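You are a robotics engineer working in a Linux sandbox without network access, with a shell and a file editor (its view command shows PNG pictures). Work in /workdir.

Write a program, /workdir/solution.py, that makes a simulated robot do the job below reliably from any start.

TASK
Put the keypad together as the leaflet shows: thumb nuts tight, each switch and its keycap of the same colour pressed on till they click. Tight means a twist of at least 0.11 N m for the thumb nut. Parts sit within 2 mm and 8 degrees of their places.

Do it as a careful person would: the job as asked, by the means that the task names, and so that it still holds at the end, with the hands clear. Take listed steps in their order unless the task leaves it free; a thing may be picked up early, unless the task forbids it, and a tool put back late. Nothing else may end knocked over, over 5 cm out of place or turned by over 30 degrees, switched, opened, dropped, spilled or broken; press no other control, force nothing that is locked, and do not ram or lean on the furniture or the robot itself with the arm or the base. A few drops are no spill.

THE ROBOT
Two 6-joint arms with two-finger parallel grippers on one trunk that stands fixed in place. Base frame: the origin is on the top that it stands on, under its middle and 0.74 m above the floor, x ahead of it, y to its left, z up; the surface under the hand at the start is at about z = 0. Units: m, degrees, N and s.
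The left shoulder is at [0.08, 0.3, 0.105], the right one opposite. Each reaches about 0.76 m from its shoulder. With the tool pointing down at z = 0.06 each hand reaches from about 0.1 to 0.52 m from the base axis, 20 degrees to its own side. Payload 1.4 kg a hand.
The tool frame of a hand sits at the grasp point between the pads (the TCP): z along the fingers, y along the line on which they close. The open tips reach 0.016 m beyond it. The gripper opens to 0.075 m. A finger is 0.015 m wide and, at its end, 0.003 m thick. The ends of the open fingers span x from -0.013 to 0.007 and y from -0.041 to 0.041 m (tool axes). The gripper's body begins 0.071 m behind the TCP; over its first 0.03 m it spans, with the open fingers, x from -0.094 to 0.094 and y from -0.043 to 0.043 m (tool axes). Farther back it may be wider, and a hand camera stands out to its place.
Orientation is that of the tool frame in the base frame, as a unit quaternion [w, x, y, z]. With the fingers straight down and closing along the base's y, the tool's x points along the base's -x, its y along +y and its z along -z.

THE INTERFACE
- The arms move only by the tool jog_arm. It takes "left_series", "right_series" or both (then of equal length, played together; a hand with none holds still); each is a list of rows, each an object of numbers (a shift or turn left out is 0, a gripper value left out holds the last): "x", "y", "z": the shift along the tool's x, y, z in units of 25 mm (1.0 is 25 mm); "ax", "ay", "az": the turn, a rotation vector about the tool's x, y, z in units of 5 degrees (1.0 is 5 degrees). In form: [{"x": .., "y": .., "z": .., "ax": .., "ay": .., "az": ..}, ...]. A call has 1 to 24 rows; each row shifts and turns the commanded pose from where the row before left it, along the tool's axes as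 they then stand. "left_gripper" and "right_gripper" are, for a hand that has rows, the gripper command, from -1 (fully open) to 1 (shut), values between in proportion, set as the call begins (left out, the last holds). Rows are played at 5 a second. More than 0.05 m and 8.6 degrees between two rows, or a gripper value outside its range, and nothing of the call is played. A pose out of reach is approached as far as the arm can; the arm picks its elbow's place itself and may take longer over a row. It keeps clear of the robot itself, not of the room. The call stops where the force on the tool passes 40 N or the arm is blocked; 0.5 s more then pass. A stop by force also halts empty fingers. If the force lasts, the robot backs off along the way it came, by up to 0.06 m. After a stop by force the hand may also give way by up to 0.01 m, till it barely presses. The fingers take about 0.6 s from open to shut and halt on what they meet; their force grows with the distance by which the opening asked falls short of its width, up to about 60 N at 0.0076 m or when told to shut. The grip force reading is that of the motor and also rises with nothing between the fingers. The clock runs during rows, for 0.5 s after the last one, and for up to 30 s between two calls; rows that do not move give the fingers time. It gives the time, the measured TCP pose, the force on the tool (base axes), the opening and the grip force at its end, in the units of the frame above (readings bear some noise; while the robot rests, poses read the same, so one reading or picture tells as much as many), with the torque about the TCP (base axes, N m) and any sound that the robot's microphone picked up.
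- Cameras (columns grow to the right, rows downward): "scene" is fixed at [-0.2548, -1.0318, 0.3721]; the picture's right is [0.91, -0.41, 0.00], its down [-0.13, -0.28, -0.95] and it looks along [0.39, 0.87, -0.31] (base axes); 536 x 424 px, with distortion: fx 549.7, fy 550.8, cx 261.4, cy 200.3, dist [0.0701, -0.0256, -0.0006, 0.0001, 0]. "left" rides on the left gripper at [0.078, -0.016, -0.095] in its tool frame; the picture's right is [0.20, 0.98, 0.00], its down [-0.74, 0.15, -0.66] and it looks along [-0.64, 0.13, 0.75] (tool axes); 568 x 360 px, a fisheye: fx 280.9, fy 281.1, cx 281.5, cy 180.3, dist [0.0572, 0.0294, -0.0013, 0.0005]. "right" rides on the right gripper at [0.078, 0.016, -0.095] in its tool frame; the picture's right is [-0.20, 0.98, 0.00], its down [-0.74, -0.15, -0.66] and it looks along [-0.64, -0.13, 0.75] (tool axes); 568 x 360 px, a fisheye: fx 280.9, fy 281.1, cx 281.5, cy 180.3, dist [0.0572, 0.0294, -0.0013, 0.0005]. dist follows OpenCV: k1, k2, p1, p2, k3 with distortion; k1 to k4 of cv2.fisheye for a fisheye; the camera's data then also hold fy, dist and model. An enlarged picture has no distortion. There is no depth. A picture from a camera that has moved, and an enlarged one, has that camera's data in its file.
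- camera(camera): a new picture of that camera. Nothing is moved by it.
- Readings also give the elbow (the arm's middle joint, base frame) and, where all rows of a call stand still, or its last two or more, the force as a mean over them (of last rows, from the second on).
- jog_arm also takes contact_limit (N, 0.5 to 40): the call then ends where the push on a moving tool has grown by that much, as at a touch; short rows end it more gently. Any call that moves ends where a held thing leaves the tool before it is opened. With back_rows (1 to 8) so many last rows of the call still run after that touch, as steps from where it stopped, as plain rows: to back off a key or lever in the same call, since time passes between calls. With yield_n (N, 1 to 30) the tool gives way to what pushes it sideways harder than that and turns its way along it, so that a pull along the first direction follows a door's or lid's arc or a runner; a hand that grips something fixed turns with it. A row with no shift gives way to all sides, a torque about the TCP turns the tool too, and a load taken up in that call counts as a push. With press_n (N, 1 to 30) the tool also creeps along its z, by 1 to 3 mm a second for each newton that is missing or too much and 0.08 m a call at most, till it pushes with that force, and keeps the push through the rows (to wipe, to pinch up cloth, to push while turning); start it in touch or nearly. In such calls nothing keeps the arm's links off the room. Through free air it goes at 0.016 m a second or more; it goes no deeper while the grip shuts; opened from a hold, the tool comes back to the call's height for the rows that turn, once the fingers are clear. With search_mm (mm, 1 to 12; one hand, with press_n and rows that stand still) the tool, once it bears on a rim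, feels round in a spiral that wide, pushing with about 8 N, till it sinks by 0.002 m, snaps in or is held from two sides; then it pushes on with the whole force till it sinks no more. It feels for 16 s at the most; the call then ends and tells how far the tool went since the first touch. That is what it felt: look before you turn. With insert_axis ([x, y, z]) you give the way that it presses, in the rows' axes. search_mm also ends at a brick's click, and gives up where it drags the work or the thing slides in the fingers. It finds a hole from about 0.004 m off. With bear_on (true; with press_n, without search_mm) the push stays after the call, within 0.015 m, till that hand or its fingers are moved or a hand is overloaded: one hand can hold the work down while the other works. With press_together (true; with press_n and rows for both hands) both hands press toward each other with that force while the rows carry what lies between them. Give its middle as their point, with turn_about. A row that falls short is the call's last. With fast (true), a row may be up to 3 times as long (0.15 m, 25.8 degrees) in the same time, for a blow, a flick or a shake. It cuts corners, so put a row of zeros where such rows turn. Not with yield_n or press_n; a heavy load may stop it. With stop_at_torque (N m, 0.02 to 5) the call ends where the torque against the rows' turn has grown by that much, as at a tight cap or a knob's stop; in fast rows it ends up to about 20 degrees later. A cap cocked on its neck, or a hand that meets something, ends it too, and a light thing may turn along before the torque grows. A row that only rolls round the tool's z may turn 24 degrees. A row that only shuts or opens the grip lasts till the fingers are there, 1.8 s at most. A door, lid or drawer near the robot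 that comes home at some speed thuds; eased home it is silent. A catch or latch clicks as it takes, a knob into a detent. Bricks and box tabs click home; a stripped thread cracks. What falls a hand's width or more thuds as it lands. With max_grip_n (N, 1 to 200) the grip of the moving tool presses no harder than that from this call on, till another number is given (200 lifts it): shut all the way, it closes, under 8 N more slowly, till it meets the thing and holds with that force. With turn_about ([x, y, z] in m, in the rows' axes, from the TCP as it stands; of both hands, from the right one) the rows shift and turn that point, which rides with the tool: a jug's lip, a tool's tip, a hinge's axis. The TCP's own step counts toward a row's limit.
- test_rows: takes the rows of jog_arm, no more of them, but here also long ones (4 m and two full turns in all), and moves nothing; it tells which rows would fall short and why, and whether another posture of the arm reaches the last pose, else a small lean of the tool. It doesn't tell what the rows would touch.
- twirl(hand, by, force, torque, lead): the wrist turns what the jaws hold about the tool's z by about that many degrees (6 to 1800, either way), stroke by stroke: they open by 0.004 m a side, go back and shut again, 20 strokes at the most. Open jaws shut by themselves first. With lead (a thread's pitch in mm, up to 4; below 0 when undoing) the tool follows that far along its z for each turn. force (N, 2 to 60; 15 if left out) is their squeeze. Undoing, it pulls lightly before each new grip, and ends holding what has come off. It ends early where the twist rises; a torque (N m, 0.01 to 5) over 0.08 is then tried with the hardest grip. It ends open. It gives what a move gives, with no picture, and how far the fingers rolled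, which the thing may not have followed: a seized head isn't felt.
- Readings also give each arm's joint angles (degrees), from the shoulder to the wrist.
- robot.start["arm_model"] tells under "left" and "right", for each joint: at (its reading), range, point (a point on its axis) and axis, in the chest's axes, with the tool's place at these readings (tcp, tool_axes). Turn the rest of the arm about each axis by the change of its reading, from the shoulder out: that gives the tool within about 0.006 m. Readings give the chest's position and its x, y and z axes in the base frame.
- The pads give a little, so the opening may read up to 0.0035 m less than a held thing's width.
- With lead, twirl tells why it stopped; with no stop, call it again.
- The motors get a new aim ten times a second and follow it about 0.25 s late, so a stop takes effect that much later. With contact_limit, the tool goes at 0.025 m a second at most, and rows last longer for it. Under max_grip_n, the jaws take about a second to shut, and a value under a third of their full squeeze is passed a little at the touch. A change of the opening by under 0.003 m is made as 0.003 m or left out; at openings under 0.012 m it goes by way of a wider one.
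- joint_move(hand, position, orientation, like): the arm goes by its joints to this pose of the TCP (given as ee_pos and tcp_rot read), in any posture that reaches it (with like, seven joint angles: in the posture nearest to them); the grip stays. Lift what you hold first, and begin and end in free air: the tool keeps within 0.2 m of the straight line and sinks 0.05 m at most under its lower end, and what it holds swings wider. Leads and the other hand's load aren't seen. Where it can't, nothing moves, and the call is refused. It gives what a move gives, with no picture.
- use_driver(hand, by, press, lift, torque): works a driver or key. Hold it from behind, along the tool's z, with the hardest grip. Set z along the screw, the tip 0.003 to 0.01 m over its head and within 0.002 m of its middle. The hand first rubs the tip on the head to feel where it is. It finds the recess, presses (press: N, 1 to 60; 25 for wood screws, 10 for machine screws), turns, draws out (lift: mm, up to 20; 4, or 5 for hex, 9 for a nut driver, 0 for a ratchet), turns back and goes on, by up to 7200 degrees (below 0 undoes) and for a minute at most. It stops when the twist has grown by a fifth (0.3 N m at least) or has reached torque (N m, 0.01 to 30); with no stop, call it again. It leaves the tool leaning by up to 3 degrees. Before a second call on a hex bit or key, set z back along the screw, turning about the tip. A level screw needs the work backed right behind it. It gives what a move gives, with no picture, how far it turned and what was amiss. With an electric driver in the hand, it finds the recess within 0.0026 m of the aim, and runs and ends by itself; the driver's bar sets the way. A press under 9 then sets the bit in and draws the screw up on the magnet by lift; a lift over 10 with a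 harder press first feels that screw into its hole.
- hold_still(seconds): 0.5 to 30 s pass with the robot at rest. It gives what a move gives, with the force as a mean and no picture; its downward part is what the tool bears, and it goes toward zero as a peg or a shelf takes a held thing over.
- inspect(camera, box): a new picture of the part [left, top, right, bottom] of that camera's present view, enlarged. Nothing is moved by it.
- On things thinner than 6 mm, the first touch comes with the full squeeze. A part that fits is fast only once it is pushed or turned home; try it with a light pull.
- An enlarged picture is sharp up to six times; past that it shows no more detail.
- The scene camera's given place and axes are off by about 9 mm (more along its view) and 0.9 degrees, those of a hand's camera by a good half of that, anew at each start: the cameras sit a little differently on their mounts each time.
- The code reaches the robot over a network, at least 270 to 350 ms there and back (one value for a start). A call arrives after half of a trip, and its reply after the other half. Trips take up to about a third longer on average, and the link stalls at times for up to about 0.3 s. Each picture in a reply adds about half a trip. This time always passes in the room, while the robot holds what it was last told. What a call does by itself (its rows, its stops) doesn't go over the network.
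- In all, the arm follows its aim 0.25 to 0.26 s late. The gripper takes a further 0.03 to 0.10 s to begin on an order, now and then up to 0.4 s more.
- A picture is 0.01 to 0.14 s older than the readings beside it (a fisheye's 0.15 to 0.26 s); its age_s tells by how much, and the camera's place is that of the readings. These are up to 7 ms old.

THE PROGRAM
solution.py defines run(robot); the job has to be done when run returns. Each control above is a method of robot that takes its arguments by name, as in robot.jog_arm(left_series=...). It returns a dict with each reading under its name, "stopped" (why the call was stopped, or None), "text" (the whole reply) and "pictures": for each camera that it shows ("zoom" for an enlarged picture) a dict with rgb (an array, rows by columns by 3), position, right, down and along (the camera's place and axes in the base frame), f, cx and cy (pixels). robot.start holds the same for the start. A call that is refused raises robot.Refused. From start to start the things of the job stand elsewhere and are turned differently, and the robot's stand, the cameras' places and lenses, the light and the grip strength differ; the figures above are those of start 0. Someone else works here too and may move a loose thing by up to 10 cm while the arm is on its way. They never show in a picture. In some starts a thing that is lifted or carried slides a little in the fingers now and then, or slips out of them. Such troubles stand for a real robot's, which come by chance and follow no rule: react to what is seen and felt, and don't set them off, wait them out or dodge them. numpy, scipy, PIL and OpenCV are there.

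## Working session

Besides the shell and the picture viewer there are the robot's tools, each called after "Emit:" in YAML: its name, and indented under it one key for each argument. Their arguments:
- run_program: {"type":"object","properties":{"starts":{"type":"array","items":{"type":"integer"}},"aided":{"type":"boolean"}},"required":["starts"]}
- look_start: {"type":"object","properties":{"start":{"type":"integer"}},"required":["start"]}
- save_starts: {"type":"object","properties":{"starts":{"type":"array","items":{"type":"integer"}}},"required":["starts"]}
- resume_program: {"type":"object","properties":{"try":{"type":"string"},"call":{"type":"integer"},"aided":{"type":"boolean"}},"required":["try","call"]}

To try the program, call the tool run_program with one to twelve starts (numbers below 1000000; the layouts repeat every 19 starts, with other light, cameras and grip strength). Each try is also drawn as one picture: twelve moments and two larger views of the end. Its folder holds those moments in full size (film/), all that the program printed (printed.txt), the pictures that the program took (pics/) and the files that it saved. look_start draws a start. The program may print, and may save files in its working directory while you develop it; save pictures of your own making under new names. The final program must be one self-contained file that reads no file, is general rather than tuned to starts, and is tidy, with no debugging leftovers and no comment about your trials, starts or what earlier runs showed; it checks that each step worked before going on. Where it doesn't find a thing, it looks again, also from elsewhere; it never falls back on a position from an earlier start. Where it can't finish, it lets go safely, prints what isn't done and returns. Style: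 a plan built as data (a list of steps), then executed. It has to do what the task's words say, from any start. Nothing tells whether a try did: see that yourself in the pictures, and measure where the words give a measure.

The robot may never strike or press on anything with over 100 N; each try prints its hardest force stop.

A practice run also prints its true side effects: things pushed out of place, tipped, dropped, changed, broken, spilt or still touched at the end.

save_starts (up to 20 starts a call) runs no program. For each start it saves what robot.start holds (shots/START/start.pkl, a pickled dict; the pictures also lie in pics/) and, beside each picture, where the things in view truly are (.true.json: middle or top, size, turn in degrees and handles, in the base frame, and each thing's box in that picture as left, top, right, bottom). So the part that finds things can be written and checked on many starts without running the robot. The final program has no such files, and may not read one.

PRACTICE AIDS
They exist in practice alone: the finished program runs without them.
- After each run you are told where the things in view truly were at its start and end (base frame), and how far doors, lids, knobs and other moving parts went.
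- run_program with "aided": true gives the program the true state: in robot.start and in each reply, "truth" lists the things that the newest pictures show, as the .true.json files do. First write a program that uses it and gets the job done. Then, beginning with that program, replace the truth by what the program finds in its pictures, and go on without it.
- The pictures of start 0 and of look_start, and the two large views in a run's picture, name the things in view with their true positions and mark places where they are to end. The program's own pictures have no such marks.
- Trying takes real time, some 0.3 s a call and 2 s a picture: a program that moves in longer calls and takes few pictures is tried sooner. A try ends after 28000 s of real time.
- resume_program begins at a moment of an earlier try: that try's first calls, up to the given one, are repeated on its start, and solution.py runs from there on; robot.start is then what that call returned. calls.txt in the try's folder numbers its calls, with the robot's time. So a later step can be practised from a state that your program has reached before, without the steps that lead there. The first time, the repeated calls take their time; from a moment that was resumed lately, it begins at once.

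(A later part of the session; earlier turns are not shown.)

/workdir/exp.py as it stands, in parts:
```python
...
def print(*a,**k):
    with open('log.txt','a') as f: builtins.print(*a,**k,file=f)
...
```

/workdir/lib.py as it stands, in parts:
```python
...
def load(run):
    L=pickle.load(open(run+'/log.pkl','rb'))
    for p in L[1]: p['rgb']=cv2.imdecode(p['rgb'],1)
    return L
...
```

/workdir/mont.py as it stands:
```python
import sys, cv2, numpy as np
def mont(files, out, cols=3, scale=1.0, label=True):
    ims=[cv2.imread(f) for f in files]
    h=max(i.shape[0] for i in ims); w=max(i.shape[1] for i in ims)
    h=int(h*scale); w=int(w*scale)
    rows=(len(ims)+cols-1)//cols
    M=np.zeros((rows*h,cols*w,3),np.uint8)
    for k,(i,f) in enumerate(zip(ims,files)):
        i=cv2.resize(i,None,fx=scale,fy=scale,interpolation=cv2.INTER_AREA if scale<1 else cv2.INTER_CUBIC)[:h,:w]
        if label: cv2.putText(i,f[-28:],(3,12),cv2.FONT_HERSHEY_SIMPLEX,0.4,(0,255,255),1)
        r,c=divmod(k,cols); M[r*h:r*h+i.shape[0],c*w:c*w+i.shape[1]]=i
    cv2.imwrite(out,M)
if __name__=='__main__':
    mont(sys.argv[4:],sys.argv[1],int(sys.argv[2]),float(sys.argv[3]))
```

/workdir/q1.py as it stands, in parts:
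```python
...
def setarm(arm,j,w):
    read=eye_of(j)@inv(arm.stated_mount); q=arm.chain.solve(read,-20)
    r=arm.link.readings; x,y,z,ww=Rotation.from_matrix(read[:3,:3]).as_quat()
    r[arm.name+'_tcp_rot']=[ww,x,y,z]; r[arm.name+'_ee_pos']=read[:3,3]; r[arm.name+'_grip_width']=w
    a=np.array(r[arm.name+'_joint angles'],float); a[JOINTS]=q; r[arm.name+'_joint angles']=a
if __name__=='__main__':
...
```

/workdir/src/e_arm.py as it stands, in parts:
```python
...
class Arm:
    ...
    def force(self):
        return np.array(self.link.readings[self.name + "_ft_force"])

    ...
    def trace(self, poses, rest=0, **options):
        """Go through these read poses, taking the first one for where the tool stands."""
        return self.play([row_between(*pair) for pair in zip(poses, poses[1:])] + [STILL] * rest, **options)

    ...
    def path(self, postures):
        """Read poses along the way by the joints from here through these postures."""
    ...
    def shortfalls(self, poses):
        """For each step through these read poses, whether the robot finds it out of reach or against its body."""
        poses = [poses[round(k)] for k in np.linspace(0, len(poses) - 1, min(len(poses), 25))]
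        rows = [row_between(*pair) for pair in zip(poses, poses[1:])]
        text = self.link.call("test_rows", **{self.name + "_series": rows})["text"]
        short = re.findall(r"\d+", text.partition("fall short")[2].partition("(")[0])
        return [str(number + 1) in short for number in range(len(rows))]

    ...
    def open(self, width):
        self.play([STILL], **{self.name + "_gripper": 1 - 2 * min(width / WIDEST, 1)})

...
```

```bash
cd /workdir; cat src/h_plan.py
```

```text
# ---------------------------------------------------------------- choosing grasps and places

@dataclass(frozen=True)
class Handling:
    """How a kind of part is held and seated. Lengths are in mm."""
    width: float            # between the fingers
    tip: float              # height of the finger tips on the part
    squeeze: float          # in N
    seat: float = 0.0       # height of its seat in the case
    rim: float = 0.0        # how far over its seat it stops when it is askew
    rest: float = 0.0       # how far over its seat it stops when it is in
    play: float = 0.0       # how far to the side it may be and still go in
    doubt: float = 1.6      # how much too high it may seem and still be in
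    offsets: tuple = (0,)   # where along it the fingers may hold it, the better places first
    sideways: tuple = ()    # where on its axis it is held when it lies on its side, and how far the tips go past that

    @property
    def opening(self):
        return (self.width + 12) * MM


HANDLING = {"case": Handling(53, 3.0, 50),
            "board": Handling(30, -1.2, 40, 15.25, 1.2, 0.0, 0.6, offsets=(30, 18, 45, -18, -30, -45)),
            "plate": Handling(34, -1.0, 40, 18.0, 11.6, 0.0, 0.65, offsets=(30, 18, 45, -18, -30, -45, 76, -76)),
            "nut": Handling(18, 4.0, 45, 22.0, 7.6, 5.2, 0.45, 0.8, sideways=(6.5, 4.5)),
            "switch": Handling(16, 6.2, 30, 17.3, 4.9, 1.0, 0.55, sideways=(5.5, -2.0)),
            "keycap": Handling(18, 1.5, 40, 28.7, 4.8, 1.2, 0.55, sideways=(4.0, -1.5))}
PAD = np.array([1.2, 0, 14]) * MM
TIPS = np.array([(-3.7, 0, 16), (7, 0, 16)]) * MM
LEANS, EASY_LEANS = (-42, 31), (-37, 25)
SKEWS, CANTS = (0, 14, -14, 27, -27), (0, 10, -10, 18, -18)
UPRIGHT = 20
STAND_OFF = 0.045
DETOUR = 30.0


@dataclass(frozen=True)
class Grasp:
    """A way to hold a part: the hand's turn about the part's z, its lean about the closing line, its place along it.

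    Where there is no room for that, the hand is skewed or canted, and the part turns to the pads as they shut.
    """
    kind: str
    yaw: float = 0
    lean: float = 0
    offset: float = 0
    skew: float = 0
    cant: float = 0

    @property
    def drawback(self):
        askew = abs(self.skew) / 3 + abs(self.cant) / 1.5
        return 0.6 * HANDLING[self.kind].offsets.index(self.offset) + (DETOUR + askew if askew else 0)

    def T(self):
        T = turn(Z, self.yaw) @ shift(-self.offset * MM) @ pose(DOWN)
        if abs(self.lean) > 48:
            height, past = np.multiply(HANDLING[self.kind].sideways, MM)
            T = T @ turn(Y, self.lean) @ turn(Z, self.skew) @ turn(X, self.cant) @ shift(-PAD[0], 0, past - TIP)
            return raised(T, height)
        T = T @ turn(Z, self.skew) @ turn(X, self.cant) @ turn(Y, self.lean) @ pose(p=-PAD)
        return raised(T, HANDLING[self.kind].tip * MM / (1 + abs(self.cant) / 10) - apply(T, TIPS)[:, 2].min())

    def on(self, P):
        """The tool's pose for a part at P, with the hand and its finger tips kept off what the part lies on."""
        T, shape = P @ self.T, SHAPES[self.kind]
        T = T @ pose(p=PAD) @ turn(Y, np.clip(lean_of(T), *LEANS) - lean_of(T)) @ pose(p=-PAD)
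        tips = apply(T, [tip + side * HANDLING[self.kind].opening / 2 * Y for tip in TIPS for side in (-1, 1)])
        ground = apply(P, shape.corners)[:, 2].min()
        if self.kind == "board" or (self.kind == "plate" and ground > TRAY + 0.004):
            ground -= 0.003
        return raised(T, max(ground + 0.8 * MM - tips[:, 2].min(), 0))


@functools.lru_cache(None)
def grasps(kind, askew=False):
    """The ways to hold a part: the square ones, or all."""
    if kind in LARGE:
        return [Grasp(kind, *way) for way in itertools.product((0, 180), range(-36, 25, 12), HANDLING[kind].offsets)]
    yaws, leans = range(0, 360, 30 if kind == "nut" else 90), range(-180, 180, 6)
    skews, cants = SKEWS if askew and kind != "nut" else (0,), CANTS if askew else (0,)
    return [Grasp(kind, *way) for way in itertools.product(yaws, leans, (0,), skews, cants)]


def resting(thing):
    """The thing's pose, set level where it is nearly so; a tilted nut gets its y level."""
    R = thing.T[:3, :3]
    if angle(R[:, 2], Z) < (2 if thing.kind in LARGE else 8):
        R = swing(R[:, 2], Z) @ R
    elif thing.kind == "nut":
        R = R @ rot(Z * wrap(heading(R[2]), 180) * DEG)
    return pose(R, thing.middle - R @ thing.shape.middle)


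def lean_of(T):
    """How far a tool is leant about its closing line, in degrees; below 0 its camera is lowered."""
    return heading((-T[2, 2], T[2, 0]))


def too_steep(lean):
    """By how many degrees a lean goes beyond those that leave the hand well clear of the table."""
    return abs(lean - np.clip(lean, *EASY_LEANS))


def softness(arm, T):
    """A cost for fine work at T: the farther the arm reaches, the less exact and the less firm it is."""
    return (max(norm((T[:3, 3] - arm.chain.foot)[:2]) - 0.33, 0) / 0.03) ** 2


def load_points(shape, grip):
    """Points all over a held part, in the tool frame."""
    low, high = shape.corners.min(0), shape.corners.max(0)
    along = np.linspace(low[0], high[0], 2 + int((high[0] - low[0]) / 0.03))
    return apply(grip, list(itertools.product(along, (low[1], high[1]), (low[2],))) + [(0, 0, high[2])])


def cost_of(option):
    return option[0]


def site_of(step):
    return shift(step.x * MM, 0, HANDLING[step.kind].seat * MM)


class Planner:
    """Chooses which arm takes a part how, how it goes onto its seat and where it is put down on the way."""

    def __init__(self, room, things):
        self.room, self.arms, self.things, self.case = room, room.arms, things, things[0]
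        self.margin, self.failed = 0.03, []

    def space(self, without=()):
        without = [*without, *(arm.part for arm in self.arms)]
        if self.case in without:
            without += [thing for thing in self.things if thing.site is not None]
        return Space(self.room, [thing for thing in self.things if thing.found and thing not in without], self.margin)

    def on_floor(self, thing):
        """The thing's resting pose, no lower than the table or tray under it."""
        P = resting(thing)
        return raised(P, max(min(self.room.floor[cells(thing.middle)], TRAY) - thing.lowest(P), 0))

    def seating_space(self):
        return self.space([thing for thing in self.things if thing.site is not None])

    @staticmethod
    def arc(space, arm, N):
        """The cost of turning a nut at N, the hand's first and last turn about it in a stroke, and its poses."""
        turns = heading(N[:3, 3] - arm.chain.foot) - heading(N[:3, 0]) + np.arange(110, -111, -10)
        poses = [raised(N @ Grasp("nut", degrees).T, 0.004) for degrees in turns]
        costs = [space.cost(arm, [T], 0.03) for T in poses]
        cost, first, last = min((max(costs[k:k + count + 1]) + 0.6 * (17 - count), k, k + count)
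                                for count in range(7, 18) for k in range(len(turns) - count))
        return cost, turns[first], turns[last], poses[first:last + 1]

    def ending(self, space, arm, step, grip, C):
        """The cost of seating a part that is held so, with the case at C, its best site and the tool's poses there."""
        handling, site, best = HANDLING[step.kind], site_of(step), (np.inf, None, [])
        if step.kind == "nut":
            if angle(grip[:3, 2], -Z) > 8:
                return best
            cost, first, _, stroke = self.arc(space, arm, C @ site)
            turns = [first - heading(-inv(grip)[:3, 0])] * int(cost < np.inf)
        else:
            cost, turns, stroke = 0.0, range(0, 360, SYMMETRY[step.kind]), None
        for seat in (site @ turn(Z, degrees) for degrees in turns):
            tool = seat @ inv(grip)
            too_deep = site[2, 3] + (handling.tip - 2.5) * MM - apply(tool, TIPS)[:, 2].min()
            across = step.kind == "nut" or abs(tool[1, 1]) > 0.98
            if across and too_deep < 0 and LEANS[0] < lean_of(tool) < LEANS[1] - 2:
                poses = [raised(C @ tool, height * MM) for height in (handling.rest, handling.rim + 15)]
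                total = cost + space.cost(arm, poses, handling.opening) + 0.12 * abs(lean_of(tool))
                total += softness(arm, poses[0]) * (0.3 if step.kind in LARGE else 1) + 20 * tool[0, 0] * site[0, 3]
                best = min(best, (total, seat, stroke or poses[:1]), key=cost_of)
        return best

    def endings(self, step, C, space=None):
        """A function that tells the cost of seating the step's part for an arm and a grasp."""
        space = space or self.seating_space()

        @functools.lru_cache(None)
        def cost(arm, yaw, lean, offset):
            grip = inv(Grasp(step.kind, yaw, lean, offset).T)
            return self.ending(space, arm, step, grip, C)[0] if lean % 12 == 0 and -40 < lean < 30 else np.inf

        return lambda arm, grasp: cost(arm, grasp.yaw * (step.kind == "board"), grasp.lean, grasp.offset)

    def least(self, step, C, space=None):
        """The least cost of seating the step's part."""
        endings = self.endings(step, C, space)
        ways = itertools.product((0, 180), range(-24, 13, 12), HANDLING[step.kind].offsets[::4])
        return min(endings(arm, Grasp(step.kind, *way)) for way in ways for arm in self.arms)

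    def ranked(self, space, P, options, onward, limit=np.inf):
        """These (arm, grasp) options for a part at P with their costs, counting what comes after; cheapest first."""
        def rest_of(arm, grasp):
            T = grasp.on(P)
            tried = sum(other is arm and np.all(np.less(gap(T, B), (0.015, 15))) for other, B in self.failed)
            return 6 * tried + space.cost(arm, [T, T @ shift(z=-STAND_OFF)], HANDLING[grasp.kind].opening)

        stages = (lambda arm, grasp: np.inf if arm.chain.solve(P @ grasp.T, -10) is None else 0, onward, rest_of)
        queue = []
        for number, (arm, grasp) in enumerate(options):
            R = P[:3, :3] @ grasp.T[:3, :3]
            if abs(R[2, 1]) < 0.42 and LEANS[0] < lean_of(R) < LEANS[1]:
                cost = 0.06 * abs(lean_of(R)) + too_steep(lean_of(R)) + 25 * abs(R[2, 1]) + grasp.drawback
                heapq.heappush(queue, (cost, number, 0, arm, grasp))
        while queue and queue[0][0] < limit:
            cost, number, stage, arm, grasp = heapq.heappop(queue)
            if stage == len(stages):
                yield cost, arm, grasp
            else:
                heapq.heappush(queue, (cost + stages[stage](arm, grasp), number, stage + 1, arm, grasp))

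    def best_grasp(self, space, P, options, onward, limit=np.inf):
        return next(self.ranked(space, P, options, onward, limit), (limit, None, None))

    def onward(self, step):
        """A function that tells the cost of all that follows a grasp: seating the part, or putting it down first."""
        endings, detour = self.endings(step, self.case.T), DETOUR * (1 + (step.kind in LARGE))
        return lambda arm, grasp: min(endings(arm, grasp), detour + 0.25 * too_steep(grasp.lean))

    def choices(self, step, things):
        """The ways to take one of these things for a step, as (thing, arm, grasp), the better ones first."""
        options, onward = list(itertools.product(self.arms, grasps(step.kind, True))), self.onward(step)

        def ways(thing):
            for cost, arm, grasp in self.ranked(self.space([thing]), self.on_floor(thing), options, onward):
                yield cost, (thing, arm, grasp)

        return (way for _, way in heapq.merge(*map(ways, things), key=cost_of))

    def free_spots(self, space, arms):
        """Places on the bare table, those first that lie well for these arms."""
        points = GROUND[::6, ::6][space.clearance[::6, ::6] > 0.022]
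        costs = sum((np.linalg.norm(points - arm.chain.foot, axis=1) - 0.28) ** 2 / 0.005 for arm in arms)
        costs += 60 * np.maximum(0.05 - space.clearance[cells(points)], 0) + 20 * np.maximum(0.12 - points[:, 0], 0)
        spots = []
        for point in points[np.argsort(costs)][:400]:
            if all(norm(point - other) > 0.03 for other in spots):
                spots.append(point)
        return spots

    def put_down_pose(self, arm, step):
        """Where the held part is put down: as near upright as the hand allows, and ready for the next grasp."""
        shape, kind, space, onward = arm.part.shape, arm.part.kind, self.space(), self.onward(step)
        options = sorted(itertools.product(self.arms, grasps(kind)), key=lambda option: onward(*option))
        lean, hand, load = lean_of(inv(arm.grip)), pose(inv(arm.grip)[:3, :3]), load_points(shape, arm.grip)
        spots = self.free_spots(space, {arm, options[0][0]})[:5 if kind in SMALL else 40]
        best = (np.inf, None)
        for share in (1, 0.7, 0.3):
            tilt = np.clip(lean, *np.multiply(EASY_LEANS, share)) - lean
            for spot, yaw in itertools.product(spots, range(0, 360, 30)):
                T = turn(Z, yaw) @ hand @ turn(Y, tilt)
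                lowest = min(apply(T @ arm.grip, shape.corners)[:, 2].min(), apply(T, TIPS)[:, 2].min() - 0.8 * MM)
                T = pose(p=(spot - apply(T @ arm.grip, shape.middle)) * (1, 1, 0) - lowest * Z) @ T
                if space.clearance[cells(apply(T, load))].min() > 0.008:
                    dragged = pose(p=(T @ arm.grip)[:3, 2] * (-0.025, -0.025, 0)) @ T
                    cost = space.cost(arm, [T, raised(T, 0.025), dragged], HANDLING[kind].opening) + 0.2 * abs(tilt)
                    if cost < best[0]:
                        cost += self.best_grasp(space, pose(p=spot) @ turn(Z, yaw), options[:24], onward, 3 * DETOUR)[0]
                        best = min(best, (cost, T), key=cost_of)
            if best[0] < DETOUR:
                break
        if best[1] is None:
            raise Trouble(f"there is no room to put the {arm.part} down")
        return best[1] @ arm.grip

    def hardship(self, steps, C, limit):
        """The cost of the hardest small and the hardest large part with the case at C, up to a limit."""
        space, worst = self.space([self.case]), [0.0, 0.0]
        for step in steps:
            thing, large = next(thing for thing in self.things if thing.kind == step.kind), step.kind in LARGE
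            cost = self.least(step, C, space)
            if large and thing.found and cost < limit:
                options, endings = itertools.product(self.arms, grasps(step.kind)), self.endings(step, C, space)
                cost = self.best_grasp(self.space([thing]), self.on_floor(thing), options, endings, cost + DETOUR)[0]
            worst[large] = max(worst[large], cost)
            if sum(worst) >= limit:
                return limit
        return sum(worst)

    def case_moves(self, space):
        """Free places near the case's own, each with the cost of moving it there; the cheapest first."""
        C, found = resting(self.case), []
        flat = at_height(pose(swing(C[:3, 2], Z) @ C[:3, :3], C[:3, 3]), C[2, 3] * (angle(C[:3, 2], Z) < 3))
        footprint = np.mgrid[-100:101:5, -26:27:4, 0:1].reshape(3, -1).T * MM
        for x, y, yaw in itertools.product(*[np.arange(-90, 91, 15)] * 2, range(-60, 61, 12)):
            goal = shift(x * MM, y * MM) @ flat @ turn(Z, yaw)
            clearance = space.clearance[cells(apply(goal, footprint))].min() / MM
            size = np.hypot(x, y) / 4 + abs(yaw) / 3 + DETOUR * (np.hypot(x, y) > 45 or abs(yaw) > 25)
            if clearance > 9:
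                found.append((size + (max(30 - clearance, 0) / 4) ** 2, goal))
        return sorted(found, key=cost_of)

    def case_move(self, steps):
        """The least move of the case that brings these steps well within reach: arm, grasp and pose, or None."""
        C, space = resting(self.case), self.space([self.case])
        steps = [step for step in steps if step is steps[0] or step.kind in LARGE or abs(step.x) > HOLES[-2]]
        steps.sort(key=lambda step: step.kind != "nut")
        small = [step for step in steps if step.kind in SMALL]
        best = self.hardship(steps, C, 6 * DETOUR) if angle(C[:3, 2], Z) < 3 else 6 * DETOUR, None
        for size, goal in self.case_moves(space) if best[0] > 1.3 * DETOUR else ():
            if size + 10 > best[0]:
                break
            cost = size + self.hardship(steps, goal, best[0] - size)
            if cost < best[0] and any(self.hardship(small, shift(x * MM, y * MM) @ goal, BLOCKED) == BLOCKED
                                      for x, y in ((7, 0), (-7, 0), (0, 7), (0, -7))):
                cost += DETOUR / 2
            if cost < best[0]:
                def onward(arm, grasp):
                    return space.cost(arm, [grasp.on(goal), raised(grasp.on(goal), 0.025)], HANDLING["case"].opening)
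                _, arm, grasp = self.best_grasp(space, C, itertools.product(self.arms, grasps("case")), onward)
                best = (cost, (arm, grasp, goal)) if arm else best
        return best[1]
```

```bash
cd /workdir; cat src/g_room.py; tail -30 runs/055_start32/calls.txt | tr '\n' ';'
```

```text
# ---------------------------------------------------------------- the things and the room

class Thing:
    """A part of the keypad, and where it was last seen."""

    def __init__(self, kind, colour=None):
        self.kind, self.colour, self.shape = kind, colour, SHAPES[kind]
        self.hue = HUES.get(colour)
        self.sighting = self.key = self.case = self.site = None
        self.found, self.untouched, self.score, self.stops = False, True, 0.0, 0

    def __str__(self):
        return f"{self.colour or ''} {self.kind}".strip()

    @property
    def T(self):
        if self.site is not None:
            return self.case.T @ self.site
        arm, read, q, in_tool = self.sighting
        tool = arm.corrected(read, q)
        T = tool @ in_tool
        ray = T[:3, 3] - (tool @ arm.mount)[:3, 3]
        if self.kind in SMALL and norm(ray) > 0.22:  # from afar, its size tells its distance less well than the table
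            T = pose(p=ray * (TRAY / 2 - self.lowest(T)) / ray[2]) @ T
        return T

    def lowest(self, T):
        return apply(T, self.shape.corners)[:, 2].min()

    @property
    def middle(self):
        return apply(self.T, self.shape.middle)

    def seen(self, view, T, moved=False):
        self.sighting, self.found = (view.arm, view.read, view.q, inv(view.tool) @ T), True
        if moved or self.key is None:
            self.key = object()

    def left_by(self, arm):
        self.sighting, self.key = (arm, arm.read, arm.q, arm.grip), None

    def squared(self, grip):
        """Its pose in the tool frame once the pads have centred it and, if it is small, turned a side to them."""
        R, degrees = grip[:3, :3], heading(grip[1])
        if self.kind in SMALL:
            R = swing(R @ rot(Z * (degrees - wrap(degrees, SYMMETRY[self.kind])) * DEG) @ X, Y) @ R
        return pose(R, apply(grip, self.shape.middle) * (1, 0, 1) - R @ self.shape.middle)

    def alike(self, T, like):
        """Of the poses in which the thing looks as it does at T, the one nearest to another."""
        degrees = heading((inv(T) @ like)[:3, 0] + np.cross((inv(T) @ like)[:3, 1], Z))
        return T @ turn(Z, degrees - wrap(degrees, SYMMETRY[self.kind]))


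SYMMETRY = {"case": 360, "board": 360, "plate": 180, "nut": 1e-3, "switch": 90, "keycap": 90}
CELL, CORNER, CELLS = 0.003, np.array([-0.3, -0.96]), (400, 640)
GROUND = np.dstack([np.moveaxis(np.indices(CELLS) + 0.5, 0, -1) * CELL + CORNER, np.zeros(CELLS)])
TRAY, STAND = 0.006, 0.014
LEAFLETS_FROM, LEAFLET_SLOPE = 0.41, 1.8
BLOCKED = 50.0


def cells(points):
    index = ((np.asarray(points)[..., :2] - CORNER) / CELL).astype(int).clip(0, np.array(CELLS) - 1)
    return index[..., 0], index[..., 1]


def stamp(layer, points, value):
    """Fill the cells under the hull of these points."""
    return cv2.fillConvexPoly(layer, cv2.convexHull(np.int32(np.transpose(cells(points)[::-1]))), float(value))


def under(points, margin=0.0):
    return widen(stamp(np.zeros(CELLS, np.uint8), points, 1), margin) > 0


def disc(radius):
    return cv2.getStructuringElement(cv2.MORPH_ELLIPSE, (2 * round(radius / CELL) + 1,) * 2)


def widen(layer, margin):
    return cv2.dilate(layer, disc(margin))


def without_specks(mask, radius):
    return cv2.morphologyEx(np.uint8(mask), cv2.MORPH_OPEN, disc(radius)) > 0


class Room:
    """Heights of what stays where it is. What isn't green table or a tray is taken to stand in the way."""

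    def __init__(self, arms):
        self.arms, self.views, self.first_seen = arms, [], {}
        self.floor = self.tall = self.bare = self.inside = None

    @staticmethod
    def ground_in(view):
        """For each cell: 0 where the view doesn't show it, 2 where it shows bare table, else 1."""
        greenness = colours(view)[2]
        picture = 1 + cv2.medianBlur(np.uint8((greenness > 0.29) & (greenness < 0.8)), 5)
        picture[cover(view, view.hiders, 4)] = 0
        near = np.linalg.norm(GROUND - view.eye[:3, 3], axis=-1) < 0.7
        return cv2.remap(picture, np.float32(view.project(GROUND)), None, cv2.INTER_NEAREST) * near

    def chart(self, things, afresh=False):
        for view in self.views:
            if afresh or not hasattr(view, "ground"):
                view.refresh()
                view.ground = self.ground_in(view)
        for_green, against = (sum(view.ground == value for view in self.views) for value in (2, 1))
        green = for_green > 0
        table = np.vstack([GROUND[without_specks(green, 0.02)][:, :2], [(0.38, 0.33), (0.38, -0.33)]])
        table = table[ConvexHull(table).vertices]
        self.inside = under(np.vstack([table, table * (0, 1) + (CORNER[0], 0)]))

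        self.floor, known = np.zeros(CELLS, np.float32), green.copy()
        covered = without_specks(against > for_green, 0.012)
        for kind, thing in self.first_seen.items():
            if kind == "case":
                beneath = under(apply(thing.T, thing.shape.corners), 0.02)
                known, covered = known | beneath, covered & ~beneath
                continue
            T = thing.T @ turn(Z, 180 * (thing.T[0, 1] < 0))
            tray = under(apply(T, prism(oblong(215, 255, at=(0, -88)), 0, 0) * MM), 0.012) & ~green
            self.floor[without_specks(tray, 0.006)] = TRAY
            stamp(self.floor, apply(T, thing.shape.corners * (0.9, 0.4, 1)), STAND)
            known |= tray
        strange = without_specks(~known, 0.015)
        self.bare = self.inside & ~strange & (self.floor == 0) & ~covered

        far = cv2.morphologyEx(np.uint8(strange & (GROUND[..., 0] > LEAFLETS_FROM)), cv2.MORPH_CLOSE, disc(0.03)) > 0
        count = np.cumsum(far, 0)
        depth = (count - np.maximum.accumulate(np.where(far, 0, count), 0)) * CELL
        least = np.where(strange, 0.05, 0).astype(np.float32)
        for thing in (thing for thing in things if thing.found):
            least[under(apply(thing.T, thing.shape.corners), 0.035)] = 0
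        for arm in self.arms:
            plate = under(arm.chain.foot + prism(oblong(76, 204), 0, 0) * MM)
            self.floor[plate], self.bare[plate], least[widen(np.uint8(plate), 0.02) > 0] = 0.02, False, 0
        self.tall = np.float32(np.where(self.inside, np.maximum(least, depth * LEAFLET_SLOPE), 9))


@functools.lru_cache(None)
def hand_points(opening_mm, side):
    """Points all over the fingers, the gripper's body and the camera, in the tool frame."""
    points = []
    for low, high in zip(np.array(FINGER), np.array(FINGER[1:])):
        for z, back, front, thick in (low, (low + high) / 2):
            for x in np.linspace(back, front, 2 + int((front - back) / 22)):
                across = (0, thick) if z > -12 else (thick,)
                points += [(x, sign * (opening_mm / 2 + y), z) for sign in (1, -1) for y in across]
    points += [(x, y, -62) for x in (-94, -60, -25, 8) for y in (-1, 0, 1) * np.array(max(43, opening_mm / 2 + 24))]
    points += [(x, y, z) for x, y in circle(64, (-44, 0), 6) for z in (-100, -150)]
    points += [(78 + x, -16 * side + y, -102 + z) for x, y in circle(40, sides=6) for z in (-14, 12)]
    return np.array(points + [(x, -8 * side, -112) for x in (10, 35)]) * MM


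def link_balls(joints, axes):
    """Balls (middles, radii) that fill an arm: its foot and upper arm first, then forearm and wrist."""
    shoulder, elbow, wrist = joints[1:4]
    above = unit(np.cross(wrist - elbow, axes[2])) * 0.03
    return (np.array([joints[0] * (1, 1, 0.6), *(shoulder + (elbow - shoulder) * k / 4 for k in range(5)),
                      *(elbow + (wrist - elbow) * k / 4 + above * (1 - k / 4) for k in range(1, 5)),
                      joints[4] + 0.035 * unit(joints[4] - joints[5] - axes[5] * (axes[5] @ (joints[4] - joints[5])))]),
            np.array([45, 48, 34, 34, 34, 48, 40, 36, 34, 38, 42]) * MM)


POLE = np.array([(0, 0, 0)] + [(0, 0, 0.05 * k) for k in range(1, 10)]), np.array([0.06] + [0.025] * 9)
AROUND = np.vstack([np.c_[circle(2, sides=8), np.zeros(8)], -Z])


class Space:
    """The room with the given things in it, for telling how safe a posture is."""

    def __init__(self, room, things, margin):
        self.room, self.low = room, np.zeros(CELLS, np.float32)
        solids = [apply(T, solid[2]) for thing in things for T in [thing.T] for solid in thing.shape.solids]
        for corners in sorted(solids, key=lambda corners: corners[:, 2].max()):
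            stamp(self.low, corners, corners[:, 2].max())
        self.clearance = cv2.distanceTransform(np.uint8(room.bare & (self.low == 0)), cv2.DIST_L2, 5) * CELL
        self.low = np.maximum(self.low, room.floor)
        self.near_low = widen(np.where(self.low > TRAY * 1.5, self.low + 0.008, self.low), 0.006)
        self.tall, self.near_tall = widen(room.tall, margin), widen(room.tall, margin + 0.021)
        self.bodies = {}
        for arm, other in itertools.permutations(room.arms):
            balls = link_balls(*other.chain.frames(other.parking)[1:])
            hand = apply(other.chain.forward(other.parking), [(-0.044, 0, -0.1), (-0.04, 0, -0.04), (0.07, 0, -0.1)])
            self.bodies[arm] = np.vstack([POLE[0], balls[0], hand]), np.r_[POLE[1], balls[1], 0.05, 0.07, 0.035]

    def risk(self, arm, q, opening, load=None):
        """0 in free air, more when near or on something, over BLOCKED in something. load: points in the tool frame."""
        read, joints, axes = arm.chain.frames(q)
        middles, radii = link_balls(joints, axes)
        hand = hand_points(round(opening / MM), arm.side)
        hand = apply(arm.corrected(read, q), hand if load is None else np.vstack([hand, load]))
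        limbs = (middles[3:, None] + radii[3:, None, None] * AROUND).reshape(-1, 3)
        points = np.vstack([hand, limbs])
        at, z = cells(points), np.maximum(points[:, 2], 0)
        others = self.bodies[arm]
        room = min((cdist(points, others[0]) - others[1]).min(), (cdist(hand, middles[:5]) - radii[:5]).min())
        dug = max((self.low[at] - points[:, 2]).max(), 0) / MM
        hits = (self.tall[at] > z).sum() + max(dug - 7, 0) + max(0.012 - room, 0) / MM
        return (0.1 * (self.near_low[at] > z).sum() + 0.15 * (self.near_tall[at] > z).sum() + 2.5 * min(dug, 7)
                + 0.4 * np.clip((0.035 - room) / MM, 0, 23) + (BLOCKED + hits if hits > 0 else 0))

    def cost(self, arm, poses, opening, load=None):
        """How awkward the worst of these tool poses is; infinite if one can't be taken."""
        worst = 0.0
        for T in poses:
            q = arm.joints(T)
            risk = np.inf if q is None or arm.is_barred(q) else self.risk(arm, q, opening, load)
            if risk >= BLOCKED:
                return np.inf
            worst = max(worst, risk + max(14 - arm.chain.slack(q), 0) / 4 + abs(q[5]) / 120)
        return worst

    def routes(self, arm, goal, opening, load=None):
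        """Lists of postures that lead safely to the goal posture, the better ones first."""
        start, chain = arm.q, arm.chain

        @functools.lru_cache(None)
        def risks(a, b):
            a, b = np.array(a), np.array(b)
            count = int(np.abs((b - a) * (1, 1, 1, 0.6, 0.6, 0.4)).max() / 2.5) + 1
            return [self.risk(arm, a + (b - a) * k / count, opening, load) for k in range(1, count + 1)]

        ends = [[], *([chain.lifted(start, h)] for h in (0.03, 0.07))]
        ways = [[[], [chain.lifted(goal, 0.03)], [chain.lifted(goal, 0.07)]]]
        ways += [[[arm.drawn_in(start[0], radius, roll), arm.drawn_in(goal[0], radius, roll), *last]
                  for roll in (start[5], goal[5], 0, 90, -90) for last in ([], [chain.lifted(goal, 0.05)])]
                 for radius in (0.26, 0.21, 0.32)]
        limit = max(BLOCKED - 1, self.risk(arm, start, opening, load) + 2)
        fair = 1 + max(self.risk(arm, q, opening, load) for q in (start, goal))
        rough = []
        for way in ways:
            for middle, first in itertools.product(way, ends):
                route = [start, *first, *middle, goal]
                along = []
                for a, b in zip(route, route[1:]):
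                    along += risks(tuple(a), tuple(b)) if max(along, default=0) <= limit else []
                if sum(along) <= 2 * fair and max(along) <= fair:
                    yield route[1:]
                elif max(along) <= limit:
                    rough.append((sum(along), route[1:]))
        yield from (route for _, route in sorted(rough, key=lambda item: item[0]))
2031 1284.6 s test_rows;2032 1285.0 s test_rows;2033 1285.4 s test_rows;2034 1285.8 s test_rows;2035 1286.3 s test_rows;2036 1286.7 s test_rows;2037 1287.1 s test_rows;2038 1287.5 s test_rows;2039 1287.9 s test_rows;2040 1288.2 s test_rows;2041 1288.6 s test_rows;2042 1289.0 s test_rows;2043 1291.3 s jog_arm;2044 1292.5 s jog_arm;2045 1293.7 s test_rows;2046 1294.1 s test_rows;2047 1294.4 s test_rows;2048 1294.8 s test_rows;2049 1295.2 s test_rows;2050 1295.6 s test_rows;2051 1296.0 s test_rows;2052 1296.4 s test_rows;2053 1296.8 s test_rows;2054 1297.2 s test_rows;2055 1297.6 s test_rows;2056 1298.0 s test_rows;2057 1298.4 s test_rows;2058 1298.8 s test_rows;2059 1299.3 s test_rows;2060 1299.6 s test_rows;
```

```bash
cd /workdir; awk '{print $4}' runs/055_start32/calls.txt | sed -n '200,2100p' | uniq -c | awk '{printf "%s%s ", substr($2,1,1), $1}' | fold -w 200 | head -14; ls runs/055_start32/pics/*.png | sed 's/.*\///' | sort -n | tail -130 | tr '\n' ' ' | sed 's/.png//g' | fold -w 200; ls runs/055_start32/film; cat src/d_chain.py
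```

```text
j2 c1 t1 j3 c1 t1 j1 t1 j2 c1 t1 j2 c1 t1 j1 t1 j2 t1 j1 t1 j1 t1 j1 t24 j1 t1 j1 t1 j1 t1 j1 t1 j2 c1 t1 j1 t1 j2 c1 t1 j1 t1 j2 c1 t1 j1 t1 j2 c1 t1 j1 t1 j2 c1 t1 j1 t1 j1 t1 j1 t1 j2 c1 t1 j1 t1 j
2 c1 i1 t1 j2 c1 t1 j1 t1 j2 c1 t1 j1 t1 j2 c1 t1 j1 t1 j2 c1 t1 j1 t1 j1 t1 j2 c1 t1 j3 c1 t1 j1 t1 j2 c1 t1 j2 c1 i1 j2 t1 j2 c1 t1 j2 c1 t1 j2 c1 i1 t1 j1 t1 j2 c1 t1 j1 t1 j2 c1 t1 j2 c1 t1 j1 t1 
j2 c1 t1 j3 c1 t1 j1 t1 j2 c1 t1 j2 c1 t1 j2 c1 i1 t1 j1 t1 j2 t1 j1 t1 j1 t176 j2 t288 j2 t288 j2 t288 j2 t288 j2 t288 j2 t16 000_left 000_right 000_scene 005_zoom 006_zoom 012_zoom 014_zoom 020_right 021_zoom 022_zoom 023_zoom 024_zoom 026_zoom 027_zoom 028_zoom 029_zoom 030_zoom 039_left 040_zoom 041_zoom 042_zoom 050_righ
t 051_zoom 059_left 060_zoom 068_right 069_zoom 070_zoom 071_zoom 072_zoom 073_zoom 074_zoom 080_right 085_right 092_left 098_left 105_right 113_zoom 119_left 120_zoom 126_zoom 130_zoom 132_zoom 136_z
oom 141_zoom 146_zoom 148_zoom 150_zoom 152_zoom 155_zoom 157_zoom 159_zoom 163_zoom 172_zoom 175_zoom 177_zoom 183_zoom 187_zoom 191_zoom 193_zoom 200_right 204_right 209_right 210_zoom 218_left 224_
right 229_right 235_left 241_left 248_right 252_right 301_right 308_left 314_right 321_left 327_right 338_right 344_left 345_zoom 350_left 356_right 363_left 369_right 378_left 383_left 389_right 394_
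right 395_zoom 401_right 405_right 410_right 411_zoom 417_left 423_right 428_right 434_left 439_left 446_right 450_right 454_right 455_zoom 00_0s.png
01_45s.png
02_80s.png
03_139s.png
04_215s.png
05_331s.png
06_458s.png
07_629s.png
08_774s.png
09_951s.png
10_1110s.png
11_1300s.png


# ---------------------------------------------------------------- kinematics

JOINTS = [0, 1, 3, 4, 5, 6]


class Chain:
    """One arm's joints: base, shoulder, elbow, wrist pitch, wrist lean and roll, in degrees."""

    def __init__(self, model, chest):
        self.at = np.array(model["at"])[JOINTS]
        self.low, self.high = np.array(model["range"])[JOINTS].T
        self.points = np.array(model["point"])[JOINTS] + chest
        self.axes = unit(np.array(model["axis"])[JOINTS])
        self.tool = pose(Rotation.from_matrix(np.transpose(model["tool_axes"])).as_matrix(),
                         np.add(model["tcp"], chest))
        self.foot = self.points[0] * (1, 1, 0)
        wrist = self.points[5] + self.axes[5] * ((self.points[4] - self.points[5]) @ self.axes[5])
        self.wrist = apply(inv(self.tool), wrist)
        self.shoulder = norm(self.points[1, :2] - self.foot[:2]), self.points[1, 2]
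        self.links = np.linalg.norm(np.diff(np.vstack([self.points[1:4], wrist]), axis=0), axis=1)
        outward = unit((wrist - self.foot) * (1, 1, 0))
        self.signs = np.sign([self.axes[0] @ Z, 1, 1, 1, self.axes[4] @ outward,
                              self.axes[5] @ self.tool[:3, 2]])
        self.zero = self._bends(self.tool)

    def frames(self, q):
        """The tool's pose, and the joints' points and axes."""
        R, t, points, axes = np.eye(3), np.zeros(3), [], []
        for point, axis, change in zip(self.points, self.axes, (q - self.at) * DEG):
            points.append(R @ point + t)
            axes.append(R @ axis)
            step = rot(axes[-1] * change)
            R, t = step @ R, step @ (t - points[-1]) + points[-1]
        return pose(R, t) @ self.tool, np.array(points), np.array(axes)

    def forward(self, q):
        return self.frames(q)[0]

    def _bends(self, T):
        wrist = apply(T, self.wrist) - self.foot
        base = np.arctan2(wrist[1], wrist[0])
        x, _, z = (rot(-base * Z) @ T[:3, :3]).T
        pitch = np.arctan2(-z[0], -z[2])
        upper, fore, hand = self.links
        ahead = np.hypot(*wrist[:2]) + hand * np.sin(pitch) - self.shoulder[0]
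        up = wrist[2] + hand * np.cos(pitch) - self.shoulder[1]
        span = np.hypot(ahead, up)
        if not abs(upper - fore) < span < upper + fore:
            return None
        elbow = np.pi - np.arccos((upper ** 2 + fore ** 2 - span ** 2) / (2 * upper * fore))
        shoulder = np.arctan2(ahead, up) - np.arctan2(fore * np.sin(elbow), upper + fore * np.cos(elbow))
        back = rot(pitch * Y) @ -X
        roll = np.arctan2(np.cross(back, x) @ z, back @ x)
        return np.array([base, shoulder, elbow, pitch - shoulder - elbow, np.arcsin(z[1]), roll]) / DEG

    def solve(self, T, margin=0.0):
        """Joint angles for a tool pose, or None where they would not keep the margin to their stops."""
        bends = self._bends(T)
        if bends is None:
            return None
        middle = (self.low + self.high) / 2
        q = middle + wrap(self.at + self.signs * (bends - self.zero) - middle)
        return q if self.slack(q) >= margin else None

    def slack(self, q):
        return min((q - self.low).min(), (self.high - q).min())

    def lifted(self, q, height):
        """The posture swung up at the shoulder till the tool is about this much higher."""
        reach = max(norm((self.forward(q)[:3, 3] - self.foot)[:2]), 0.2)
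        return q - np.eye(6)[1] * self.signs[1] * height / reach / DEG
```

```bash
cd /workdir; awk '{print $1,$4}' runs/055_start32/calls.txt | awk '$2!="test_rows"' | sed -n '/^21[0-9] /,/^60[0-9] /p' | awk '{printf "%s%s ", $1, substr($2,1,1)}' | fold -w 200; cat > solution.py <<'E'
import sys; sys.path.insert(0,'/workdir')
from lib import *
def run(robot):
    s=robot.start
    for n in ('left','right'):
        print(n,s[n+'_ee_pos'],s[n+'_tcp_rot'],s[n+'_joint angles'],s[n+'_ft_force'])
        for rows in ([{'z':0}],[{'z':-1}],[{'z':-0.1}]*3,[{'x':1}],[{'x':-1}],[{'y':1}],[{'y':-1}],[{'az':1}],[{'az':-1}]):
            print(rows[0],robot.test_rows(**{n+'_series':rows})['text'][:260].replace('\n',' | '))
E
```

```text
211j 212j 213c 215j 216j 217c 219j 221j 222j 224j 226j 228j 253j 255j 257j 259j 261j 262j 263c 265j 267j 268j 269c 271j 273j 274j 275c 277j 279j 280j 281c 283j 285j 286j 287c 289j 291j 293j 295j 296j 
297c 299j 301j 302j 303c 304i 306j 307j 308c 310j 312j 313j 314c 316j 318j 319j 320c 322j 324j 325j 326c 328j 330j 332j 333j 334c 336j 337j 338j 339c 341j 343j 344j 345c 347j 348j 349c 350i 351j 352j 
354j 355j 356c 358j 359j 360c 362j 363j 364c 365i 367j 369j 370j 371c 373j 375j 376j 377c 379j 380j 381c 383j 385j 386j 387c 389j 390j 391j 392c 394j 396j 397j 398c 400j 401j 402c 404j 405j 406c 407i 
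409j 411j 412j 414j 416j 593j 594j 883j 884j 1173j 1174j 1463j 1464j 1753j 1754j 2043j 2044j 
```

Emit:
resume_program:
  try: "055_start32"
  call: 417

```text
start 32: the program ran to its end; ended at 610 s after 18 calls; force stops 0; side effects: keys plate is still touched; picture: runs/057_start32/film.png
truly, at the start (base frame, m): keypad case middle [0.347, 0.037, 0.015], turned -89.0 degrees; circuit board middle [0.444, 0.273, 0.013], turned -95.0 degrees; switch plate middle [0.45, -0.22, 0.016], turned -90.0 degrees; thumb nut middle [0.418, 0.372, 0.012], turned 93.0 degrees; thumb nut middle [0.202, -0.237, 0.006], turned 29.0 degrees; red switch middle [0.244, -0.011, 0.008], turned -43.0 degrees; orange switch middle [0.408, 0.024, 0.008], turned -18.0 degrees; yellow switch middle [0.476, -0.028, 0.008], turned 92.0 degrees; green switch middle [0.489, 0.201, 0.008], turned 20.0 degrees; blue switch middle [0.404, 0.145, 0.008], turned -105.0 degrees; purple switch middle [0.339, 0.262, 0.014], turned -147.0 degrees; red keycap middle [0.542, -0.232, 0.006], turned -55.0 degrees; orange keycap middle [0.405, -0.229, 0.012], turned 142.0 degrees; yellow keycap middle [0.223, -0.077, 0.006], turned 167.0 degrees; green keycap middle [0.454, -0.361, 0.006], turned -50.0 degrees; blue keycap middle [0.271, -0.158, 0.012], turned 162.0 degrees
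truly, at the end (base frame, m): keypad case middle [0.347, 0.037, 0.015], turned -89.0 degrees; circuit board middle [0.349, 0.038, 0.014], turned -89.0 degrees; switch plate middle [0.335, -0.429, 0.103], turned 159.0 degrees; thumb nut middle [0.418, 0.372, 0.012], turned 93.0 degrees; thumb nut middle [0.202, -0.237, 0.006], turned 29.0 degrees; red switch middle [0.244, -0.011, 0.008], turned -43.0 degrees; orange switch middle [0.408, 0.024, 0.008], turned -18.0 degrees; yellow switch middle [0.476, -0.028, 0.008], turned 92.0 degrees; green switch middle [0.489, 0.201, 0.008], turned 20.0 degrees; blue switch middle [0.404, 0.145, 0.008], turned -105.0 degrees; purple switch middle [0.339, 0.262, 0.014], turned -147.0 degrees; red keycap middle [0.542, -0.232, 0.006], turned -55.0 degrees; orange keycap middle [0.405, -0.229, 0.012], turned 142.0 degrees; yellow keycap middle [0.223, -0.077, 0.006], turned 167.0 degrees; green keycap middle [0.454, -0.361, 0.006], turned -50.0 degrees; blue keycap middle [0.271, -0.158, 0.012], turned 162.0 degrees
left [0.175, 0.5014, 0.1359] [-0.102, -0.233, 0.964, -0.072] [-54.4, 12.2, 0.0, 92.6, 89.5, 91.3, -27.0] [0.2, -1.6, -0.4]
{'z': 0} every row is in reach
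{'z': -1} left hand would fall short: row 1 (row 1: joint 4 at its end (1 is at the shoulder); short by 0.025 m and 0.0 degrees; no clear posture reaches the last pose from here; it does with the tool turned by [14.0, -5.0, -2.0] degrees about the base axes)
{'z': -0.1} every row is in reach
{'x': 1} left hand would fall short: row 1 (row 1: joint 4 at its end (1 is at the shoulder); short by 0.025 m and 0.0 degrees; no clear posture reaches the last pose from here; it does with the tool turned by [13.0, 6.0, -4.0] degrees about the base axes)
{'x': -1} left hand would fall short: row 1 (row 1: joint 4 at its end (1 is at the shoulder); short by 0.025 m and 0.0 degrees; no clear posture reaches the last pose from here; it does with the tool turned by [13.0, 6.0, -4.0] degrees about the base axes)
{'y': 1} left hand would fall short: row 1 (row 1: joint 4 at its end (1 is at the shoulder); short by 0.025 m and 0.0 degrees; no clear posture reaches the last pose from here; it does with the tool turned by [13.0, 6.0, -4.0] degrees about the base axes)
{'y': -1} left hand would fall short: row 1 (row 1: joint 4 at its end (1 is at the shoulder); short by 0.025 m and 0.0 degrees; no clear posture reaches the last pose from here; it does with the tool turned by [14.0, -5.0, -2.0] degrees about the base axes)
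{'az': 1} left hand would fall short: row 1 (row 1: joint 4 at its end (1 is at the shoulder); short by 0.0 m and 5.0 degrees; no clear posture reaches the last pose from here; it does with the tool turned by [13.0, 5.0, -4.0] degrees about the base axes)
{'az': -1} left hand would fall short: row 1 (row 1: joint 4 at its end (1 is at the shoulder); short by 0.0 m and 5.0 degrees; no clear posture reaches the last pose from here; it does with the tool turned by [14.0, -4.0, -2.0] degrees about the base axes)
right [0.2667, -0.3962, 0.1279] [-0.006, 0.216, 0.976, -0.001] [-24.7, 0.5, 0.0, 103.5, 76.5, 90.3, 0.1] [0.1, 0.0, 0.4]
{'z': 0} every row is in reach
{'z': -1} every row is in reach
{'z': -0.1} every row is in reach
{'x': 1} every row is in reach
{'x': -1} every row is in reach
{'y': 1} every row is in reach
{'y': -1} every row is in reach
{'az': 1} every row is in reach
{'az': -1} every row is in reach
```

```bash
cd /workdir; cat > solution.py <<'E'
import sys; sys.path.insert(0,'/workdir')
from lib import *
import pickle,json
def run(robot):
    s=robot.start
    print(s['stopped'], [l for l in s['text'].split('\n') if not l.startswith(('right','chest'))])
    job,n=pickle.load(open('/workdir/runs/056_start32/step2.pkl','rb')); job.link.robot=robot; job.link.readings.update(s)
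    arm=job.hands.arms[0]
    print(arm.chain.low,arm.chain.high,arm.q,arm.parking)
    for d in (2,4,8):
        q=arm.q.copy(); q[3]-=d
        print(d,arm.shortfalls(arm.path([q])), arm.shortfalls(arm.path([q,arm.parking])))
    q=arm.q.copy(); q[3]-=6
    arm.trace(arm.path([q]),rest=1)
    print(arm.q, arm.shortfalls(arm.path([arm.parking])))
E
```

```text
(no output)
```

Emit:
resume_program:
  try: "055_start32"
  call: 416

```text
start 32: the program ran to its end; ended at 606 s after 8 calls; force stops 0; side effects: keys plate is still touched; picture: runs/058_start32/film.png
truly, at the start (base frame, m): keypad case middle [0.347, 0.037, 0.015], turned -89.0 degrees; circuit board middle [0.444, 0.273, 0.013], turned -95.0 degrees; switch plate middle [0.45, -0.22, 0.016], turned -90.0 degrees; thumb nut middle [0.418, 0.372, 0.012], turned 93.0 degrees; thumb nut middle [0.202, -0.237, 0.006], turned 29.0 degrees; red switch middle [0.244, -0.011, 0.008], turned -43.0 degrees; orange switch middle [0.408, 0.024, 0.008], turned -18.0 degrees; yellow switch middle [0.476, -0.028, 0.008], turned 92.0 degrees; green switch middle [0.489, 0.201, 0.008], turned 20.0 degrees; blue switch middle [0.404, 0.145, 0.008], turned -105.0 degrees; purple switch middle [0.339, 0.262, 0.014], turned -147.0 degrees; red keycap middle [0.542, -0.232, 0.006], turned -55.0 degrees; orange keycap middle [0.405, -0.229, 0.012], turned 142.0 degrees; yellow keycap middle [0.223, -0.077, 0.006], turned 167.0 degrees; green keycap middle [0.454, -0.361, 0.006], turned -50.0 degrees; blue keycap middle [0.271, -0.158, 0.012], turned 162.0 degrees
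truly, at the end (base frame, m): keypad case middle [0.347, 0.037, 0.015], turned -89.0 degrees; circuit board middle [0.349, 0.038, 0.014], turned -89.0 degrees; switch plate middle [0.335, -0.429, 0.103], turned 159.0 degrees; thumb nut middle [0.418, 0.372, 0.012], turned 93.0 degrees; thumb nut middle [0.202, -0.237, 0.006], turned 29.0 degrees; red switch middle [0.244, -0.011, 0.008], turned -43.0 degrees; orange switch middle [0.408, 0.024, 0.008], turned -18.0 degrees; yellow switch middle [0.476, -0.028, 0.008], turned 92.0 degrees; green switch middle [0.489, 0.201, 0.008], turned 20.0 degrees; blue switch middle [0.404, 0.145, 0.008], turned -105.0 degrees; purple switch middle [0.339, 0.262, 0.014], turned -147.0 degrees; red keycap middle [0.542, -0.232, 0.006], turned -55.0 degrees; orange keycap middle [0.405, -0.229, 0.012], turned 142.0 degrees; yellow keycap middle [0.223, -0.077, 0.006], turned 167.0 degrees; green keycap middle [0.454, -0.361, 0.006], turned -50.0 degrees; blue keycap middle [0.271, -0.158, 0.012], turned 162.0 degrees
stopped in row 17 (left hand): the arm was blocked (forearm on something outside); the commanded pose is now the measured one ['t: 602.4', 'left_ee_pos: [0.1713, 0.4962, 0.1388]', 'left_tcp_rot: [-0.113, -0.233, 0.962, -0.082]', 'left_ft_force: [0.8, -0.6, -0.1]', 'left_torque: [-0.06, 0.0, 0.03]', 'left_grip_width: 0.0131', 'left_gripper_force: 0.1', 'left_joint angles: [-54.4, 12.2, 0.0, 92.6, 91.2, 91.3, -27.0]', 'left_elbow: [0.1039, 0.362, 0.3631]', "left joints allow a turn about the tool's z of: [0.0, 0.0]", 'the left forearm leant on something, up to 40 N', 'hardest press of base, trunk or arm so far: 53 N', 'stops so far: 9', 'stopped in row 17 (left hand): the arm was blocked (forearm on something outside);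 the commanded pose is now the measured one']
[-148.  -88.    2.  -88.    2. -118.] [173. 118. 175.  88. 178. 118.] [-54.4  12.2  92.6  91.2  91.3 -27. ] [-25.     0.39 103.05  76.56  90.01   0.  ]
2 [True] [True, True, True, True, True]
4 [True] [True, True, True, True, True]
8 [True] [True, True, True, True, True]
[-54.4  12.2  92.6  89.4  91.3 -27. ] [True, True, True, True]
```

```bash
cd /workdir; grep -h -c "" runs/054_*/log.txt | tr '\n' ' '; echo; grep -l "leant\|blocked\|hardest" runs/05*/log.txt runs/04*/log.txt; grep -h "leant\|blocked" runs/05*/log.txt | cut -c1-260 | head -20; python mont.py v/a.png 2 1.3 runs/058_start32/film/$(ls runs/058_start32/film | head -1) runs/055_start32/pics/446_right.png runs/055_start32/pics/439_left.png runs/055_start32/pics/000_left.png; ls runs/058_start32/film runs/058_start32
```

```text
1593 1977 2273 1529 2152 1502 1460 1558 1570 1650 1842 1757 
runs/058_start32:
calls.txt
film
film.png
printed.txt
solution.py

runs/058_start32/film:
00_0s.png
01_21s.png
02_58s.png
03_80s.png
04_111s.png
05_155s.png
06_193s.png
07_267s.png
08_331s.png
09_410s.png
10_566s.png
11_606s.png
```

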